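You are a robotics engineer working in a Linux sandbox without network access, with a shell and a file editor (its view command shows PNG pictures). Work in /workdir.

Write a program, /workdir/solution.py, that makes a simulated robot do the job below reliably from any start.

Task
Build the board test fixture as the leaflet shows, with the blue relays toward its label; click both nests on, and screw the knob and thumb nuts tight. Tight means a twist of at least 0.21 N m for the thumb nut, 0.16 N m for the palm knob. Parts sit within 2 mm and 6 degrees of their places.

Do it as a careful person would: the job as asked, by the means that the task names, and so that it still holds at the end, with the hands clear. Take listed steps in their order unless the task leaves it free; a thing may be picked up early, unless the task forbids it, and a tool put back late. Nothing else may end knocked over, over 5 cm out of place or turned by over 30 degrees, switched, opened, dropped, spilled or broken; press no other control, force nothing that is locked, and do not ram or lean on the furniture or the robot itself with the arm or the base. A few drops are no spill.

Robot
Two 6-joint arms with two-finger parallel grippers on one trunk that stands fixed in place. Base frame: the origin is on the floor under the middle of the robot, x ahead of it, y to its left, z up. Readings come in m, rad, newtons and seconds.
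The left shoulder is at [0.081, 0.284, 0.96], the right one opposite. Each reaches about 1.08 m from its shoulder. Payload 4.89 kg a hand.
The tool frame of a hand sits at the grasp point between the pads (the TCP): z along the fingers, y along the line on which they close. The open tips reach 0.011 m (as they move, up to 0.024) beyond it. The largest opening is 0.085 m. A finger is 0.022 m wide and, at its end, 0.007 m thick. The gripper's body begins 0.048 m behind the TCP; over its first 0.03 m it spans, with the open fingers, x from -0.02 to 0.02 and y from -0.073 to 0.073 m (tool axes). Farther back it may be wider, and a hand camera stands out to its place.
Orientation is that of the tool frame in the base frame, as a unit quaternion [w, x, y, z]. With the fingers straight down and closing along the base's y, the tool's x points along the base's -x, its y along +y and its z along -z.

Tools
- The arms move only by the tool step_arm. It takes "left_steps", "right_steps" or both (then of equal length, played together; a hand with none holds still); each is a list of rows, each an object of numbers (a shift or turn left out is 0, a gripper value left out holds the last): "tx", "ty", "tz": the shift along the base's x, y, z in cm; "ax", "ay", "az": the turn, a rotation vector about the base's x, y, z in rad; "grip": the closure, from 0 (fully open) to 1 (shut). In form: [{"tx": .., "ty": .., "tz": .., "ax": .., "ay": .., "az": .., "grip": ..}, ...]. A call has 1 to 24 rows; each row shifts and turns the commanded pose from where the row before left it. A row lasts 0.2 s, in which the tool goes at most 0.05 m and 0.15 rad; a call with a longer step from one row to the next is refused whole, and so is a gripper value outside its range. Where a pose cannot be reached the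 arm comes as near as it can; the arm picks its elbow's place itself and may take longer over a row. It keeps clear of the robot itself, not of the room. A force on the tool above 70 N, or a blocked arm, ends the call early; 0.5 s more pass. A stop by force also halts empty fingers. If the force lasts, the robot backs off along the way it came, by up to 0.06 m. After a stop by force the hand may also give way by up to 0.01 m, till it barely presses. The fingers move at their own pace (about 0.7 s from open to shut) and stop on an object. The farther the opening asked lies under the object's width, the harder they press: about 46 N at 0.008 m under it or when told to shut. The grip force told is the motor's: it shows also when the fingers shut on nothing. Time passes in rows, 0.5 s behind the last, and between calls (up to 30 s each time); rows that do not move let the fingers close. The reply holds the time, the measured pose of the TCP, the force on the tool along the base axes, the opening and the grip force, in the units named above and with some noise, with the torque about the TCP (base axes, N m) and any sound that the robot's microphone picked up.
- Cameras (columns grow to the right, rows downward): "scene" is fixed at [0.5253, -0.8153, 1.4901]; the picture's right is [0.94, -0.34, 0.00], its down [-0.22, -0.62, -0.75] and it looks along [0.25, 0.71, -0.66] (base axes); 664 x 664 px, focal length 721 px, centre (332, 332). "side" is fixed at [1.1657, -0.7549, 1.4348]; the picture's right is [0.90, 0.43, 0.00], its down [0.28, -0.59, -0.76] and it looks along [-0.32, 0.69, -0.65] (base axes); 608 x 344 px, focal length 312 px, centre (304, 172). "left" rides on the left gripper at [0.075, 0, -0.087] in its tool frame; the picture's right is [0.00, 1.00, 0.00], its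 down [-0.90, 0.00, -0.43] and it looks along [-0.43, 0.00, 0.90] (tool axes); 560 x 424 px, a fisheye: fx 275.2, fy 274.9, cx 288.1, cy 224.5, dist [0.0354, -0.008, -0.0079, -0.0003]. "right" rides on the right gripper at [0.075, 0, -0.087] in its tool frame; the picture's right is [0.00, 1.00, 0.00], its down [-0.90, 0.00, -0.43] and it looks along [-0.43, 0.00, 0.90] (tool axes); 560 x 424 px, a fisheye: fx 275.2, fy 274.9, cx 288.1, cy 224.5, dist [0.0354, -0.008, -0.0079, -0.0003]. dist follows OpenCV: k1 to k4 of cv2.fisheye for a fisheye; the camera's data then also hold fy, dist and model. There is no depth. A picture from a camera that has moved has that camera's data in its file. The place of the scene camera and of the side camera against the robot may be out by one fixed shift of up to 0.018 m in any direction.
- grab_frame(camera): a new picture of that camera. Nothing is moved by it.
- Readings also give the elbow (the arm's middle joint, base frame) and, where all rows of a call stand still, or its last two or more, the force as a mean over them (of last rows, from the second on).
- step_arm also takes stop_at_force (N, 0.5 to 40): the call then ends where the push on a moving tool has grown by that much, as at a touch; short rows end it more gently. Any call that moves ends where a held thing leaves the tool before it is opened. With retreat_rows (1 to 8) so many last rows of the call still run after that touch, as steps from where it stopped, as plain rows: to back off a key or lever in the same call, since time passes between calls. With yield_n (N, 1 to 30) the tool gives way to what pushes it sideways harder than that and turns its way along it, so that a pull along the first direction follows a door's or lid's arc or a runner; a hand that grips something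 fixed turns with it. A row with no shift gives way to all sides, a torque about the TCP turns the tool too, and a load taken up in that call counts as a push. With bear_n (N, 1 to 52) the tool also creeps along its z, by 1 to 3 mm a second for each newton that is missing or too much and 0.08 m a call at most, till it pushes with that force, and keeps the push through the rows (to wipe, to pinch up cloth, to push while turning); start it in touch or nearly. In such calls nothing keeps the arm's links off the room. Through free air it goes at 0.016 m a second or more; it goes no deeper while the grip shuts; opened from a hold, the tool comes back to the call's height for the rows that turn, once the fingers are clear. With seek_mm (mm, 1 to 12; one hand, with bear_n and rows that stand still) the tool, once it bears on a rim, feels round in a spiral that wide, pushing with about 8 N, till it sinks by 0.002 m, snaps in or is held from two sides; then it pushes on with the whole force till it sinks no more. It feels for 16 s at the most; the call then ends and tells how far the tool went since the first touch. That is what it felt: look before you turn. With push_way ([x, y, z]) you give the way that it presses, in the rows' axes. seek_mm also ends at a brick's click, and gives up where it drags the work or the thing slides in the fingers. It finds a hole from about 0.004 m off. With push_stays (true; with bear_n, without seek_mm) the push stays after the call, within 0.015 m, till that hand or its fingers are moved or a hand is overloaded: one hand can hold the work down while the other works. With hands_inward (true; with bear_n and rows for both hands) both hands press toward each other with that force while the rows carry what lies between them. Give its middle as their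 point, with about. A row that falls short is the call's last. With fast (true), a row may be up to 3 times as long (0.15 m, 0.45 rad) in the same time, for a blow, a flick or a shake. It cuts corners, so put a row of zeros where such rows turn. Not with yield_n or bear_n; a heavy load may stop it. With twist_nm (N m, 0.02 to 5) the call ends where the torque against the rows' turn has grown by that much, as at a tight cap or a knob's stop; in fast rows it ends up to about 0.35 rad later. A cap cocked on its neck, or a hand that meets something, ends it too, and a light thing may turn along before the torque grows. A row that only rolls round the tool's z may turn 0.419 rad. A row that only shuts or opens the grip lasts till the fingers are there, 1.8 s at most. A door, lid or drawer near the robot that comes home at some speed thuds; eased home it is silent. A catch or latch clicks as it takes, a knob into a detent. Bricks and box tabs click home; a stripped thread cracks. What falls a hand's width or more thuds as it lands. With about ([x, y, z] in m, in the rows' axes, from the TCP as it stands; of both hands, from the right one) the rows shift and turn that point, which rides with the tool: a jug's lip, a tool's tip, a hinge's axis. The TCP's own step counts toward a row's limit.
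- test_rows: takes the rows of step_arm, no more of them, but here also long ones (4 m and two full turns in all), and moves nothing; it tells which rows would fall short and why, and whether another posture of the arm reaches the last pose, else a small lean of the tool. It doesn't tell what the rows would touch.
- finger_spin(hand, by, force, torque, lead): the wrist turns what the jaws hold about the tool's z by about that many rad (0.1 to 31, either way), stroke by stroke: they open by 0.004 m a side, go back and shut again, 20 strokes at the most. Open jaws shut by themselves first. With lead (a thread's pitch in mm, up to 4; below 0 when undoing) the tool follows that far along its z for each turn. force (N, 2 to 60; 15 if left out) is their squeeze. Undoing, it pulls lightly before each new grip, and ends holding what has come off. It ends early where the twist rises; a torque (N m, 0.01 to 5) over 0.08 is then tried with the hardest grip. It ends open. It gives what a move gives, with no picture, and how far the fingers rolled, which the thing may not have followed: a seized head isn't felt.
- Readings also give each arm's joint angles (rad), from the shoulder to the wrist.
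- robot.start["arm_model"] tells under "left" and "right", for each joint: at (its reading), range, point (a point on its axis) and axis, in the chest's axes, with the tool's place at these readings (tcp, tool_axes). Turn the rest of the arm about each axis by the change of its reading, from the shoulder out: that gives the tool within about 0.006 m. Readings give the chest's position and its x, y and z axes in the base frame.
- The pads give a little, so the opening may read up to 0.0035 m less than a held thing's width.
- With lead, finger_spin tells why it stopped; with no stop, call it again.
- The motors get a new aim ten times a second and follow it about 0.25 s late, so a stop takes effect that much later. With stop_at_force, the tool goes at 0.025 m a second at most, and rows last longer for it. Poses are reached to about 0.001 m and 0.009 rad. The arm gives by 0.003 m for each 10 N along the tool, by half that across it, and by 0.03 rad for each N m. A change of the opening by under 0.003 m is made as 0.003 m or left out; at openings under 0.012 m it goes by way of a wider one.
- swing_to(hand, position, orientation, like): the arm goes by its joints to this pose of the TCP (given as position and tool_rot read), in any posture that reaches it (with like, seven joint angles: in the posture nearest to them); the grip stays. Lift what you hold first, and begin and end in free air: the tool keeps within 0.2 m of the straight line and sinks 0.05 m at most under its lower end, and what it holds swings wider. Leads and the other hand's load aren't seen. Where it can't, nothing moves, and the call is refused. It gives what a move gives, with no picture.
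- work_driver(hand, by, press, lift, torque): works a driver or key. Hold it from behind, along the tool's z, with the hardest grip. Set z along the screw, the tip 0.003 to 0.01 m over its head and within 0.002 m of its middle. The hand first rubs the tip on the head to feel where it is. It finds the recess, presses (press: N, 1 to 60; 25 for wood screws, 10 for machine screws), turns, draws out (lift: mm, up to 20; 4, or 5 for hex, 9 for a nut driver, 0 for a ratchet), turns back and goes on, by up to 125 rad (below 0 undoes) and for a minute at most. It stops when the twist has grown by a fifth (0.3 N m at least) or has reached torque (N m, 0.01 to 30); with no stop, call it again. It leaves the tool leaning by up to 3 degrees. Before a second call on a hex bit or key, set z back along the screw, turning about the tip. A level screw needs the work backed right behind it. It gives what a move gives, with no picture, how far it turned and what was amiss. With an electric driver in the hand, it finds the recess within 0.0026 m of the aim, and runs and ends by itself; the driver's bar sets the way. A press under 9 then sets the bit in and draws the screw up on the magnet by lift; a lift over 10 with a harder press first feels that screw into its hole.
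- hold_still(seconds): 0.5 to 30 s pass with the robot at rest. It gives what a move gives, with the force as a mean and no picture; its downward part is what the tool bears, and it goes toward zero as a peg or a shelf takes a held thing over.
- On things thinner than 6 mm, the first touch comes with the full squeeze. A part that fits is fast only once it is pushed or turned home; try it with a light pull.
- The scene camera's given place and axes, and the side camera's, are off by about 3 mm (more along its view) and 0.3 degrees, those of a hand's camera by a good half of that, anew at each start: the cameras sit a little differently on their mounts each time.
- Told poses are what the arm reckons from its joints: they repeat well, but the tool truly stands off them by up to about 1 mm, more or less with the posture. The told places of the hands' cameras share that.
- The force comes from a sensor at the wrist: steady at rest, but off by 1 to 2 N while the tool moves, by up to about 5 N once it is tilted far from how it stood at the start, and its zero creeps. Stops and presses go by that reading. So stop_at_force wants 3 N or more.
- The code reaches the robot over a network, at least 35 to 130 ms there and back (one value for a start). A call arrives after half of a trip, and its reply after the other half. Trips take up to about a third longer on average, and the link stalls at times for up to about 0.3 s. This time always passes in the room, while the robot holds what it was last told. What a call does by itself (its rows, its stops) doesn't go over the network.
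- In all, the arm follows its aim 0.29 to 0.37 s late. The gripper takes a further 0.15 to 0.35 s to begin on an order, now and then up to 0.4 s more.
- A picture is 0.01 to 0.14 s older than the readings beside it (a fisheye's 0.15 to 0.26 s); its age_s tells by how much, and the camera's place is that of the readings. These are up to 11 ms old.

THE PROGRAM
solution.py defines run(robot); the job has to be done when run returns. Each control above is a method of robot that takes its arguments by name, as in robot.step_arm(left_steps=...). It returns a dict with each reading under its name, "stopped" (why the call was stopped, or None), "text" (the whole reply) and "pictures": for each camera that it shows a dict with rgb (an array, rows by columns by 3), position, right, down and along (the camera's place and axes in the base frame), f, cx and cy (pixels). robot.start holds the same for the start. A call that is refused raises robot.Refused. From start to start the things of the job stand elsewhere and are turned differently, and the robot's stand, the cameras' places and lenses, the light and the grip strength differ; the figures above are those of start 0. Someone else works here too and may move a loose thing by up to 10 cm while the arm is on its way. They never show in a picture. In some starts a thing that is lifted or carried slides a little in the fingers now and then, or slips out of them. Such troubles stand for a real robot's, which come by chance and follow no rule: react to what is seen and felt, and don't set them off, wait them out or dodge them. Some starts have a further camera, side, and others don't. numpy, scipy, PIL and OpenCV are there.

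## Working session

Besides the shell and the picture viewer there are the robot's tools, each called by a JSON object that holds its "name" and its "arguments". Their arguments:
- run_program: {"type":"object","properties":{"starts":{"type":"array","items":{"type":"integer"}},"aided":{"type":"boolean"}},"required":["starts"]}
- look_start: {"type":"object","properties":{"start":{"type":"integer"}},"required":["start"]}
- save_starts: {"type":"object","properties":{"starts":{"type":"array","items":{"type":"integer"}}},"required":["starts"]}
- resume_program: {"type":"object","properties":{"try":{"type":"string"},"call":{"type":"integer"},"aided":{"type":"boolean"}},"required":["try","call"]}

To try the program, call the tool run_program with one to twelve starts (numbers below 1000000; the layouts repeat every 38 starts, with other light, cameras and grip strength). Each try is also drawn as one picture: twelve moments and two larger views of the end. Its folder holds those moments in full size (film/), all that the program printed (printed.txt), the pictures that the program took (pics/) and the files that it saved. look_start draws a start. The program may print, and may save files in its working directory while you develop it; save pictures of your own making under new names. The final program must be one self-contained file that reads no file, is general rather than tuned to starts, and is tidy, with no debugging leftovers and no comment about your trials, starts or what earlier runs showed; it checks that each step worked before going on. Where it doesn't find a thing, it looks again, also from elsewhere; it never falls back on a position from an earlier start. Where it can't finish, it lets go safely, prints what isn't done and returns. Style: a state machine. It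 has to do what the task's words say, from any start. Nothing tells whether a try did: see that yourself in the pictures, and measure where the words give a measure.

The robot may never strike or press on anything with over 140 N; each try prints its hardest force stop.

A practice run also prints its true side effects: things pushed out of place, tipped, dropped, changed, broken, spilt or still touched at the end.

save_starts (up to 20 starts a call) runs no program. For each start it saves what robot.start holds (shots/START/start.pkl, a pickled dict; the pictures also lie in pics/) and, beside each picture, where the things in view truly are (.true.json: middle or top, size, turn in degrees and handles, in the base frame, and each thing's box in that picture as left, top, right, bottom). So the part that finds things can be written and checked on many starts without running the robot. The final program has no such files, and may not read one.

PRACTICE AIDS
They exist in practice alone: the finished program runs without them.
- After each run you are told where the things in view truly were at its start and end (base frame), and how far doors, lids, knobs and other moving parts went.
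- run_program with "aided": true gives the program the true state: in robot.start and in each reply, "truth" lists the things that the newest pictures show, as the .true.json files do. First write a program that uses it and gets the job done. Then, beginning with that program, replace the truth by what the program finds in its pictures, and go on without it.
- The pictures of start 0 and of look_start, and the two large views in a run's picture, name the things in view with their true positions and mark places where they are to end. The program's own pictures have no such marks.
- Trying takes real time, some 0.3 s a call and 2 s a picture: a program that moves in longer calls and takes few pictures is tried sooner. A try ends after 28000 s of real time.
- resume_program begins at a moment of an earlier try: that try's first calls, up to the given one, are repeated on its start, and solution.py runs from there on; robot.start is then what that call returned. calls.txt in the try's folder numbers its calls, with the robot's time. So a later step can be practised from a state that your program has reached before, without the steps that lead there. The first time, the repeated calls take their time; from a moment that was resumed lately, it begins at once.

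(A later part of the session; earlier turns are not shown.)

```bash
cd /workdir && for d in runs/036_*; do [ -d $d/pics ] && mv $d/pics $d/keep; done; ls runs | tail -14; wc -l src/*.py; cat src/h_job.py
```

```text
035_start215
035_start225
036_start228
036_start231
036_start234
036_start236
036_start238
036_start239
036_start241
036_start243
036_start246
036_start248
036_start254
036_start258
   242 src/a_geometry.py
    40 src/b1_hand.py
    40 src/b2_parts.py
   110 src/b3_kinds.py
   278 src/c_view.py
   393 src/d_world.py
   150 src/e_arms.py
    95 src/f_space.py
   249 src/g_plan.py
    94 src/g_turning.py
   489 src/h_job.py
  2180 total


# ---------------------------------------------------------------- the job

# Where the hands first look for the leaflet: x, y and heading of the left hand, then of the right.
LOOKOUTS = (((0.5, 0.28, 0), (0.55, -0.5, -0.3)), ((0.66, 0.17, -0.3), (0.7, -0.2, 0)),
            ((0.6, 0.25, 0.4), (0.62, -0.38, -0.7)), ((0.5, 0.1, 0), (0.45, -0.3, -0.2)))
# Where a thing that is looked at lies in the tool's axes; searches also give the columns and rows of their grid.
SEARCHES = ((5, 2, (0.05, 0.03, 0.19)), (9, 4, (0.03, 0, 0.11)))
CLOSE_UPS = ((0.025, 0.04, 0.085), (0.025, -0.04, 0.085))
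ROUND_ABOUT = ((0.03, 0.07, 0.15), (0.03, -0.07, 0.15), (0.1, 0, 0.13), (-0.01, 0, 0.12))
MOST_SETBACKS, MOST_SETBACKS_IN_ALL = 16, 90
SNUG_TWIST, EASED, SLACK = 0.2, 2.2, 7.0


class Job:
    """A state machine: each state does one step, checks it, and returns the next state."""

    def __init__(self, robot):
        self.arms, self.world = Arms(robot), World()
        self.hand = self.kind = self.part = self.plan = self.seat = self.last_seen = None
        self.holding = self.shaken = self.lost = self.finished = False
        self.views, self.shunned, self.missed, self.unsearched = [], [], [], []
        self.free_thread = self.setbacks = self.setbacks_in_all = 0

    def run(self):
        state = self.find_bench
        while state and self.patience() > -12:
            try:
                state = state()
            except Exception as trouble:
                print(f"{state.__name__}: {trouble}")
                self.setbacks, self.setbacks_in_all = self.setbacks + 1, self.setbacks_in_all + 1
                state = self.recover
        missing = [kind.name for kind in STEPS for _ in self.world.free_seats(kind)]
        print("The fixture is built." if self.finished else "Not done: " + ", ".join([*missing, "tightening the nuts"]))

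    def patience(self):
        return min(MOST_SETBACKS - self.setbacks, MOST_SETBACKS_IN_ALL - self.setbacks_in_all)

    # ------------------------------------------------------------ states: finding

    def find_bench(self):
        for lookout in LOOKOUTS:
            self.arms.play({hand: self.arms.path(hand, [tool_pose((x, y, 1.06), heading) @ turn(-0.4 * Y)] * 3)
                            for hand, (x, y, heading) in zip(HANDS, lookout)})
            self.views += [self.arms.look(hand) for hand in HANDS]
            if len(self.views) > 2:
                self.world.find_furniture(self.views)
                if match(LEAFLET, self.world.leaflet, self.views) > 0.38:
                    return self.survey
        return None

    def survey(self):
        world = self.world
        for spot in self.bench_spots(5, 2):
            self.views += self.peek(spot, (0.02, 0, 0.21))
        for index, view in enumerate(self.views):
            self.views[index] = self.arms.develop(view.hand, view.picture, view.tool, view.width)
        world.find_furniture(self.views)
        world.scenery = [(LEAFLET, world.leaflet), *find_cartons(self.views, world.top)]
        world.update(self.views, KINDS.values())
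        return self.choose

    def choose(self):
        """Picks the next part, first of all one that has fallen on the fixture."""
        world, kind = self.world, self.world.due
        if kind is not self.kind:
            self.kind, self.shunned, self.missed, self.unsearched, self.setbacks = kind, [], [], [], 0
        if self.patience() <= 0:
            return self.withdraw
        if self.lost:
            return self.follow
        if not world.base or kind and not world.all(kind):
            return self.search
        if not kind:
            return self.level
        self.part = max(world.all(kind), key=lambda part: (min(part.score, CERTAIN) + 0.1 * world.on_fixture(part)
                                                           - 0.06 * self.failures(part)))
        return self.audit if self.shaken and not world.on_fixture(self.part) else self.study

    def follow(self):
        """Looks round the place where a part went missing."""
        self.lost = False
        self.scan([(self.last_seen, offset) for offset in ROUND_ABOUT], lambda: not self.world.lacks(self.kind))
        return self.choose

    def search(self):
        """Looks over all the bench, outward from where a part last went missing, and then again from lower down."""
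        world = self.world
        if not self.unsearched:
            start = self.bench_spots(1, 1)[0] if self.last_seen is None else self.last_seen
            for columns, rows, offset in SEARCHES:
                spots = sorted(self.bench_spots(columns, rows), key=lambda spot: np.linalg.norm(spot - start))
                self.unsearched += [(spot, offset) for spot in spots]
        if self.scan(self.unsearched, lambda: world.base and (self.holding or not self.kind or world.all(self.kind))):
            return self.carry if self.holding else self.choose
        self.setbacks += MOST_SETBACKS // 3
        raise Setback("nothing found")

    def study(self):
        """Looks closely at the chosen part and its neighbours, and plans how to move it."""
        world, kind, spot = self.world, self.kind, self.part.middle
        draft = plan_move(world, self.part, self.shunned)
        world.forget(self.part)
        misses = sum(np.linalg.norm(missed - spot) < 0.025 for missed in self.missed)
        world.update(self.close_ups(spot, [draft.hand] if draft else HANDS, first=misses), [kind], spot)
        world.try_pose(kind, self.part.pose, self.views)
        part = min(world.all(kind), key=lambda part: np.linalg.norm(part.middle - spot), default=None)
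        if not world.base or not part or np.linalg.norm(part.middle - spot) > 0.025:
            self.setbacks += 0.5
            self.missed.append(spot)
            self.last_seen, self.lost = spot, self.part.score > CERTAIN and world.lacks(kind)
            return self.choose
        if kind.shape is PRESS_PLATE:
            part.pose = with_stud_placed(part.pose, self.views)
        self.part, seat = part, world.seat_under(part)
        if seat is not None and part.score > CERTAIN:
            return self.fasten(seat, (inverse(world.base.pose @ seat) @ part.pose)[2, 3])
        by_way_of_bench = self.shaken and kind.long
        self.shaken = world.on_fixture(part)
        self.plan = (not by_way_of_bench and plan_move(world, part, self.shunned)
                     or plan_move(world, part, self.shunned, to_seat=False))
        return self.grasp if self.plan and self.failures(part) % 3 < 2 else self.push

    # ------------------------------------------------------------ states: moving a part

    def grasp(self):
        plan, part, arms = self.plan, self.part, self.arms
        shape, others = part.kind.shape, self.world.bodies(part)
        self.shunned.append(plan.pick)
        arms.jaws(plan.hand, plan.opening)
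        self.travel(plan.hand, raised(plan.pick, 0.035))
        views, own = [*self.views, self.look()], part.pose[:3, :3]
        spin = 0.01 if part.kind.symmetry == ROUND else 3
        pose = fit(shape, part.pose, views, leeway((2, 2, 1), (0.3, 0.3, spin), own), 3 * MM, others)
        pose = fit(shape, pose, views[-1:], leeway((0.4, 0.4, 0.05), (0.01, 0.01, 0.01)), 2 * MM, others)
        if match(shape, pose, views[-1:], others) < 0.4 * part.score:
            self.last_seen = part.middle
            raise Setback(f"the {part.kind.name} has moved")
        pick = pose @ inverse(part.pose) @ plan.pick
        self.go(raised(pick, 0.03), pick, stride=0.01, stop_at_force=6)
        arms.expect_at(plan.hand, pick, 3.5 * MM)
        arms.jaws(plan.hand, plan.grip.width - 10 * MM)
        if abs(arms.width(plan.hand) - plan.grip.width) > 3.5 * MM:
            raise Setback(f"the fingers missed the {part.kind.name}")
        plan.hold = shift((inverse(arms.tool(plan.hand)) @ pick)[:3, 3] * (1, 0, 1)) @ plan.hold
        self.world.forget(part)
        self.holding = True
        if self.go(raised(arms.aim[plan.hand], 0.03), stride=0.01, stop_at_force=12):
            self.holding = False
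            self.world.things.append(part)
            raise Setback(f"the {part.kind.name} is stuck")
        return self.carry if plan.goal.seat is not None else self.set_down

    def push(self):
        """Pushes a part that cannot be gripped toward the open, with the tips of the shut fingers."""
        hand, *course = plan_push(self.world, self.part, self.shunned)
        self.shunned.append(shift(self.part.middle))
        if not hand:
            raise Setback(f"no way to get at the {self.kind.name}")
        start, end, way = course
        self.shunned.append(start)
        self.arms.jaws(hand, 0)
        self.travel(hand, start)
        self.go(end, stride=5 * MM, stop_at_force=9)
        self.rise()
        self.part.pose = shift(way / 2) @ self.part.pose
        self.setbacks += 0.5
        return self.choose

    def carry(self):
        """Brings the part beside its seat, to see the fixture as it now stands, and then over it."""
        world, kind = self.world, self.kind
        if not world.base:
            return self.search
        if not self.aim_at(seat_goals(world, kind)):
            return self.set_down
        hover = self.over_goal((kind.lead_in + 15) * MM)
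        inward = np.sign(hover[:3, 1] @ (ARM_AXIS[self.hand] - hover[:3, 3])) or 1
        self.cross(self.hand, hover @ shift(Y * inward * (0.7 * kind.shape.radius + 0.015)))
        self.views = [self.look()]
        if not self.track_base(self.views, 7 * MM):
            return self.search
        self.travel(self.hand, self.over_goal((kind.lead_in + 5) * MM))
        self.views.append(self.look())
        return self.insert if self.track_base(self.views, 2.5 * MM) else self.search

    def insert(self):
        """Lowers the part onto its seat, and feels for the seat if it stops too high."""
        kind, rest = self.kind, self.kind.rest * MM
        highest = max(rest, min(place_lifts(Space(self.world), self.plan, self.plan.goal))) + 2.2 * MM
        self.go(self.over_goal((kind.lead_in + 2) * MM))
        for _ in range(3):
            if not self.lower(self.height_over_goal() - rest, 5 if kind.twist else 8):
                raise Setback(f"the {kind.name} met no seat")
            if self.height_over_goal() < highest:
                return self.push_home if kind.clicks else self.release
            self.arms.bear(self.hand, 12, seek_mm=3.5)
            self.expect_held()
            if kind.drop > 5:
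                highest = max(highest, (kind.lead_in - 8) * MM)
        raise Setback(f"the {kind.name} does not go in")

    def push_home(self):
        for force in (18, 28, 36):
            if not self.has_clicked():
                self.arms.bear(self.hand, force)
        return self.release

    def release(self):
        height = self.height_over_goal()
        self.let_go()
        self.world.things.append(self.part)
        return self.fasten(self.plan.goal.seat, height)

    def set_down(self):
        """Stands the held part on a free place of the bench."""
        part, near = self.part, self.plan.goal.pose[:3, 3]
        self.cross(self.hand, self.arms.aim[self.hand])
        self.look()
        if not self.aim_at(bench_goals(self.world, Space(self.world), part.kind, near)):
            raise Setback(f"no place for the {part.kind.name}")
        self.world.unsafe.append(self.plan.goal.pose[:3, 3])
        self.travel(self.hand, self.over_goal(10 * MM))
        self.world.unsafe.pop()
        self.lower(10 * MM, 4)
        self.let_go(-self.arms.aim[self.hand][:3, 2] * max(0.03, part.kind.shape.radius))
        part.pose = self.plan.goal.pose
        self.world.things.append(part)
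        self.setbacks += 0.5
        return self.choose

    # ------------------------------------------------------------ states: fastening

    def fasten(self, seat, height):
        """Chooses the state that follows once a part stands at some height over its seat."""
        self.seat, self.free_thread = seat, height - 1.4 * MM
        self.part.pose = self.world.base.pose @ seat
        if self.kind.clicks and not self.has_clicked():
            return self.press_on
        return self.screw if self.kind.twist else self.check

    def press_on(self):
        """Presses a nest's rim down with the finger tips until it clicks."""
        plan = plan_move(self.world, self.part, [])
        if not plan:
            raise Setback("no way to press on the nest")
        self.arms.jaws(plan.hand, plan.grip.width - 11 * MM)
        self.travel(plan.hand, raised(plan.pick, 0.025))
        self.lower(0.015, 8)
        for force in (25, 40, 52):
            self.arms.bear(self.hand, force)
            if self.has_clicked():
                self.rise()
                return self.check
        raise Setback("the nest does not click")

    def screw(self):
        """Spins a knob or nut down its free thread; the nuts are tightened once both are on."""
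        with self.turning(self.kind, self.seat) as part:
            part.spin(self.free_thread)
            if len(self.kind.places) == 1 and not part.tighten():
                raise Setback(f"the {self.kind.name} does not stay tight")
        return self.check

    def check(self):
        """Looks whether the part sits in its place."""
        self.world.forget(self.part)
        self.world.assemble([*self.world.fitted, (self.kind, self.seat)])
        self.confirm(self.kind, self.seat, [self.look()])
        return self.choose

    def audit(self):
        """Looks whether a mishap has knocked anything out of its seat, as long as no plate holds it there."""
        world = self.world
        if world.fitted and not any(kind.long for kind, _ in world.fitted):
            views = self.close_ups(world.base.middle, HANDS, first=len(CLOSE_UPS), count=3)
            if not self.track_base(views, 7 * MM):
                return self.search
            for kind, seat in world.fitted:
                self.confirm(kind, seat, views)
        self.shaken = False
        return self.choose

    def level(self):
        """Runs one nut down till it bears and eases it, so that the plates cannot tip far under the other one."""
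        with self.turning(*self.world.fitted[-1]) as nut:
            nut.drive(SNUG_TWIST)
            nut.ease(EASED)
        return self.tighten

    def tighten(self):
        """Tightens the other nut, and then each in turn, feeling whether it stays tight."""
        with self.turning(*self.world.fitted[-2]) as nut:
            nut.ease(EASED)
            nut.drive(nut.kind.twist + TWIST_RESERVE / 2)
        held = []
        for kind, seat in reversed(self.world.fitted[-2:]):
            with self.turning(kind, seat) as nut:
                held.append(nut.tighten())
        self.finished = all(held)
        self.setbacks += MOST_SETBACKS // 4
        return self.withdraw if self.finished or self.patience() <= 2 else self.slacken

    def slacken(self):
        """Frees nuts that have jammed before both were tight."""
        for kind, seat in self.world.fitted[-2:]:
            with self.turning(kind, seat) as nut:
                nut.ease(SLACK)
        return self.level

    # ------------------------------------------------------------ states: troubles and the end

    def recover(self):
        """Backs the hand off upward, and has a part that it still holds put down."""
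        self.shaken = True
        if self.hand and not self.holding and self.arms.reading[self.hand + "_grasp_force"] > 5:
            self.arms.jaws(self.hand, self.arms.width(self.hand) + 8 * MM)
        if self.patience() < -3:
            return self.withdraw
        if self.hand:
            self.cross(self.hand, raised(self.arms.aim[self.hand], 0.02))
        if not self.world.scenery:
            return self.find_bench
        return self.set_down if self.holding else self.choose

    def withdraw(self):
        """Takes the hand clear; a part that it still holds is first lowered until it rests on something."""
        if self.holding:
            self.lower(self.arms.aim[self.hand][2, 3] - BENCH, 5)
            self.let_go()
        self.cross(self.hand, PARKED[self.hand])
        return None

    # ------------------------------------------------------------ moves

    def go(self, *goals, **options):
        stopped = self.arms.move(self.hand, *goals, **options)
        if "leant on" in self.arms.reading["text"]:
            self.world.berth = min(self.world.berth + 0.012, 0.1)
        self.expect_held()
        return stopped

    def expect_held(self):
        """Notices a lost part and notes where to look for it."""
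        slipped = "left the tool" in (self.arms.reading["stopped"] or "")
        if self.holding and (slipped or self.arms.width(self.hand) < self.plan.grip.width - 5 * MM):
            self.holding, self.lost, self.unsearched = False, True, []
            self.last_seen = np.r_[self.arms.tool(self.hand)[:2, 3], BENCH + 0.02]
            self.shunned.pop()
            raise Setback(f"the {self.part.kind.name} slipped out")

    def cross(self, hand, goal):
        """Takes a hand over everything to above a pose, with the other hand out of its way."""
        if hand != self.hand and goal is not PARKED[hand]:
            self.cross(OTHER[hand], PARKED[OTHER[hand]])
        self.hand = hand
        bodies = [(hand_shape(round(self.arms.width(hand), 2)), frame()), *self.load()]
        outline = np.vstack([apply(pose, cloud(shape, 0.02)) for shape, pose in bodies])
        route = Space(self.world).route(hand, self.arms.aim[hand], goal, outline)
        for leg in route[:1], route[1:]:
            if np.abs(gap(self.arms.aim[hand], leg[-1])).max() > 2 * MM:
                self.go(*leg)
                self.arms.expect_at(hand, leg[-1])

    def travel(self, hand, goal):
        self.cross(hand, goal)
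        if np.abs(gap(self.arms.aim[hand], goal)[:3]).max() > MM:
            self.go(goal, stride=0.02, stop_at_force=8)
            self.arms.expect_at(hand, goal)

    def lower(self, distance, force):
        """Goes straight down, a little farther than needed, and tells whether the tool met something."""
        return self.go(raised(self.arms.aim[self.hand], -distance - 9 * MM), stride=3 * MM, stop_at_force=force)

    def rise(self, by=0.03 * Z):
        self.go(within_reach(self.hand, shift(by) @ self.arms.aim[self.hand]), stride=0.01)

    def let_go(self, retreat=0.03 * Z):
        self.arms.jaws(self.hand, self.plan.release)
        self.holding = False
        self.rise(retreat)

    def aim_at(self, goals):
        """Chooses among goals for the part as it now lies in the hand."""
        plan = cheapest(Space(self.world), self.part.kind, [replace(self.plan, cost=0, taken=True)], goals)
        self.plan = plan or self.plan
        return plan

    def over_goal(self, height):
        goal = self.plan.goal
        if goal.seat is not None:
            goal.pose = self.world.base.pose @ goal.seat
        return raised(goal.pose, height) @ inverse(self.plan.hold)

    def height_over_goal(self):
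        return self.arms.tool(self.hand)[2, 3] - self.over_goal(0)[2, 3]

    def has_clicked(self):
        return self.arms.clicks > sum(kind.clicks for kind, _ in self.world.fitted)

    @contextmanager
    def turning(self, kind, seat):
        """Sets the open fingers round a knob or nut, and takes them off it afterwards."""
        base = self.world.base.pose
        hand, stroke = plan_stroke(self.world, kind, seat)
        self.arms.jaws(hand, kind.grips[0].width + 9 * MM)
        self.travel(hand, raised(stroke[0], 0.03))
        if not self.track_base([self.look()], 3 * MM):
            raise Setback("the fixture has moved")
        turning = Turning(self.arms, hand, kind, self.world.base.pose @ inverse(base) @ stroke)
        self.go(raised(turning.poses[0], 0.025), turning.poses[0], stride=0.01, stop_at_force=6)
        self.arms.expect_at(hand, turning.poses[0], 2.5 * MM)
        yield turning
        turning.open()
        self.rise()

    # ------------------------------------------------------------ looks

    def load(self):
        return [(self.part.kind.shape, self.plan.hold)] if self.holding else []

    def look(self):
        """Takes a picture, and sees in it how a held part lies in the fingers."""
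        view = self.arms.look(self.hand, self.load())
        if self.holding:
            self.plan.hold = seen_in_hand(self.part.kind, self.plan.hold, view, self.world.bodies())
        return view

    def peek(self, target, offset, hands=HANDS, earlier=()):
        """A list with the view of a target, or an empty one if no hand gets a view of it."""
        found = Space(self.world).viewpoint([self.hand] if self.holding else hands, target, offset, earlier)
        if not found:
            return []
        if not self.holding and self.arms.width(found[0]) < OPEN - MM:
            self.cross(found[0], self.arms.aim[found[0]])
            self.arms.jaws(found[0], OPEN)
        self.cross(*found)
        return [self.look()]

    def close_ups(self, spot, hands, first=0, count=2):
        """Some views of a spot, from the first viewpoints that can be reached."""
        self.views = []
        for offset in np.roll(CLOSE_UPS + ROUND_ABOUT, -first, axis=0):
            if len(self.views) < count:
                self.views += self.peek(spot, offset, hands, self.views)
        return self.views

    def scan(self, stations, found):
        """Works off a list of places to look at until what is missing is found, and tells whether it was."""
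        views = []
        while stations:
            views = views[-2:] + self.peek(*stations.pop(0), earlier=views[-2:])
            self.world.update(views, [self.kind] * (not self.holding))
            if found():
                return True
        return False

    def confirm(self, kind, seat, views):
        """Looks closer at a fitted part that views leave in doubt, and counts it as loose if it is not in its seat."""
        world, spot = self.world, apply(self.world.base.pose @ seat, kind.shape.middle)
        if not world.sits(kind, seat, views, 0.55):
            views = self.close_ups(spot, HANDS)
            if not self.track_base(views, 3 * MM) or not world.sits(kind, seat, views, 0.33):
                world.assemble([done for done in world.fitted if done[1] is not seat])
                self.last_seen, self.lost, self.unsearched = spot, True, []
                raise Setback(f"the {kind.name} is not in its place")

    def track_base(self, views, search):
        """Refits the fixture; forgets it if it is no longer there."""
        base = self.world.base
        shape, others = base.kind.shape, self.world.bodies(base)
        base.pose = fit(shape, aligned(base.pose, Z, Z), views, leeway((5, 5, 1), (0.2, 0.2, 2)), search, others)
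        if match(shape, base.pose, views, others) < 0.4:
            self.world.forget(base)
        return self.world.base

    def bench_spots(self, columns, rows):
        """Points that cover the bench, in a zigzag from left to right."""
        across, back = (np.arange(columns) + 0.5) / columns * 1.1 - 0.55, (np.arange(rows) + 0.5) / rows * 0.48 - 0.33
        return [apply(self.world.top, np.array([x, y, 0])) for k, x in enumerate(across) for y in back[::(-1) ** k]]

    def failures(self, part):
        return sum(np.linalg.norm((pick[:3, 3] - part.middle)[:2]) < 0.015 for pick in self.shunned)


def run(robot):
    Job(robot).run()
```

```bash
cd /workdir && N=60 python3 dev/lg.py 36:243 | tail -70
```

```text
== 243 layout 15
[0] s/036_start243 ['quick', 'drop', 'special']
[58] grasp pillar [1022.8, -14.3, 760.2] up1.00 s0.84 r c7.1 lean38/38 g6/6 err(-0,-1,0;0/0) 
[214] grasp probe block [699.7, -20.1, 748.8] up1.00 s0.81 l c0.7 lean0/0 g6/6 err(-0,-0,-0;0/0) 
[223]   DROP probe block [708.1, 114.7, 843.6]
[230] follow > choose  []
[234] grasp probe block [705.0, 76.3, 797.6] up1.00 s0.91 l c0.7 lean0/0 g6/6 err(0,-1,-2;0/0) 
[248]   SEEK 12 [2.5, 0.1, -0.8, -0.5, 0.9, 0.8] None
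[286] grasp nest [688.4, 205.9, 745.8] up1.00 s0.91 r c0.4 lean0/1 g6/6  
[295]   DROP nest [715.5, 46.5, 883.8]
[303] follow > choose  [([701.2, -44.4, 744.8], 0.88)]
[309] grasp nest [702.2, -45.0, 745.8] up-1.00 s0.89 r c36.3 lean52/50 g6/6 RELAY  
[324] set_down > choose  
[331] grasp nest [695.7, -61.9, 760.2] up0.00 s0.88 r c9.3 lean52/38 g6/6  
[360] press_on SETBACK the nest does not click 
[362] recover SETBACK the right hand was held up 
[364] recover SETBACK the right hand was held up 
[371] grasp nest [712.9, 85.4, 796.3] up-1.00 s0.89 r c45.2 lean52/47 g2/6 RELAY  
[376] grasp SETBACK the right hand was held up  6 (right hand): the force on the tool changed by as much as was asked; the 
[382] grasp nest [711.7, 86.0, 795.8] up-1.00 s0.91 l c41.4 lean52/50 g2/6 RELAY  
[387] grasp SETBACK the left hand was held up  7 (left hand): the force on the tool changed by as much as was asked; the c
[393] push nest [711.5, 86.1, 796.6] up-1.00 s0.89   
[393] push SETBACK no way to get at the nest 
[398] grasp nest [711.8, 86.1, 795.7] up-1.00 s0.92 r c41.5 lean52/50 g2/6 RELAY  
[404] grasp SETBACK the right hand was held up  6 (right hand): the force on the tool changed by as much as was asked; the 
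[410] grasp nest [711.5, 86.3, 796.5] up-1.00 s0.89 r c42.6 lean52/49 g2/6 RELAY  
[416] grasp SETBACK the right hand was held up  6 (right hand): the force on the tool changed by as much as was asked; the 
[422] push nest [711.5, 86.5, 796.9] up-1.00 s0.89   
[422] push SETBACK no way to get at the nest 
[427] grasp nest [711.5, 86.3, 796.8] up-1.00 s0.89 l c43.1 lean52/50 g2/6 RELAY  
[432] grasp SETBACK the left hand was held up  7 (left hand): the force on the tool changed by as much as was asked; the c
[438] grasp nest [711.4, 86.2, 796.5] up-1.00 s0.90 r c43.3 lean52/50 g2/6 RELAY  
[444] grasp SETBACK the right hand was held up  7 (right hand): the force on the tool changed by as much as was asked; the 
[450] push nest [711.7, 86.3, 796.3] up-1.00 s0.90   
[450] push SETBACK no way to get at the nest 
[455] grasp nest [711.7, 86.1, 795.9] up-1.00 s0.92 l c44.7 lean52/42 g2/6 RELAY  
[460] grasp SETBACK the left hand was held up  7 (left hand): the force on the tool changed by as much as was asked; the c
[466] grasp nest [711.4, 86.3, 796.5] up-1.00 s0.90 r c44.6 lean52/50 g2/6 RELAY  
[472] grasp SETBACK the right hand was held up  6 (right hand): the force on the tool changed by as much as was asked; the 
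[478] push nest [711.9, 86.1, 796.6] up-1.00 s0.89   
[478] push SETBACK no way to get at the nest  | 89   cpu132 t931 real18 
```

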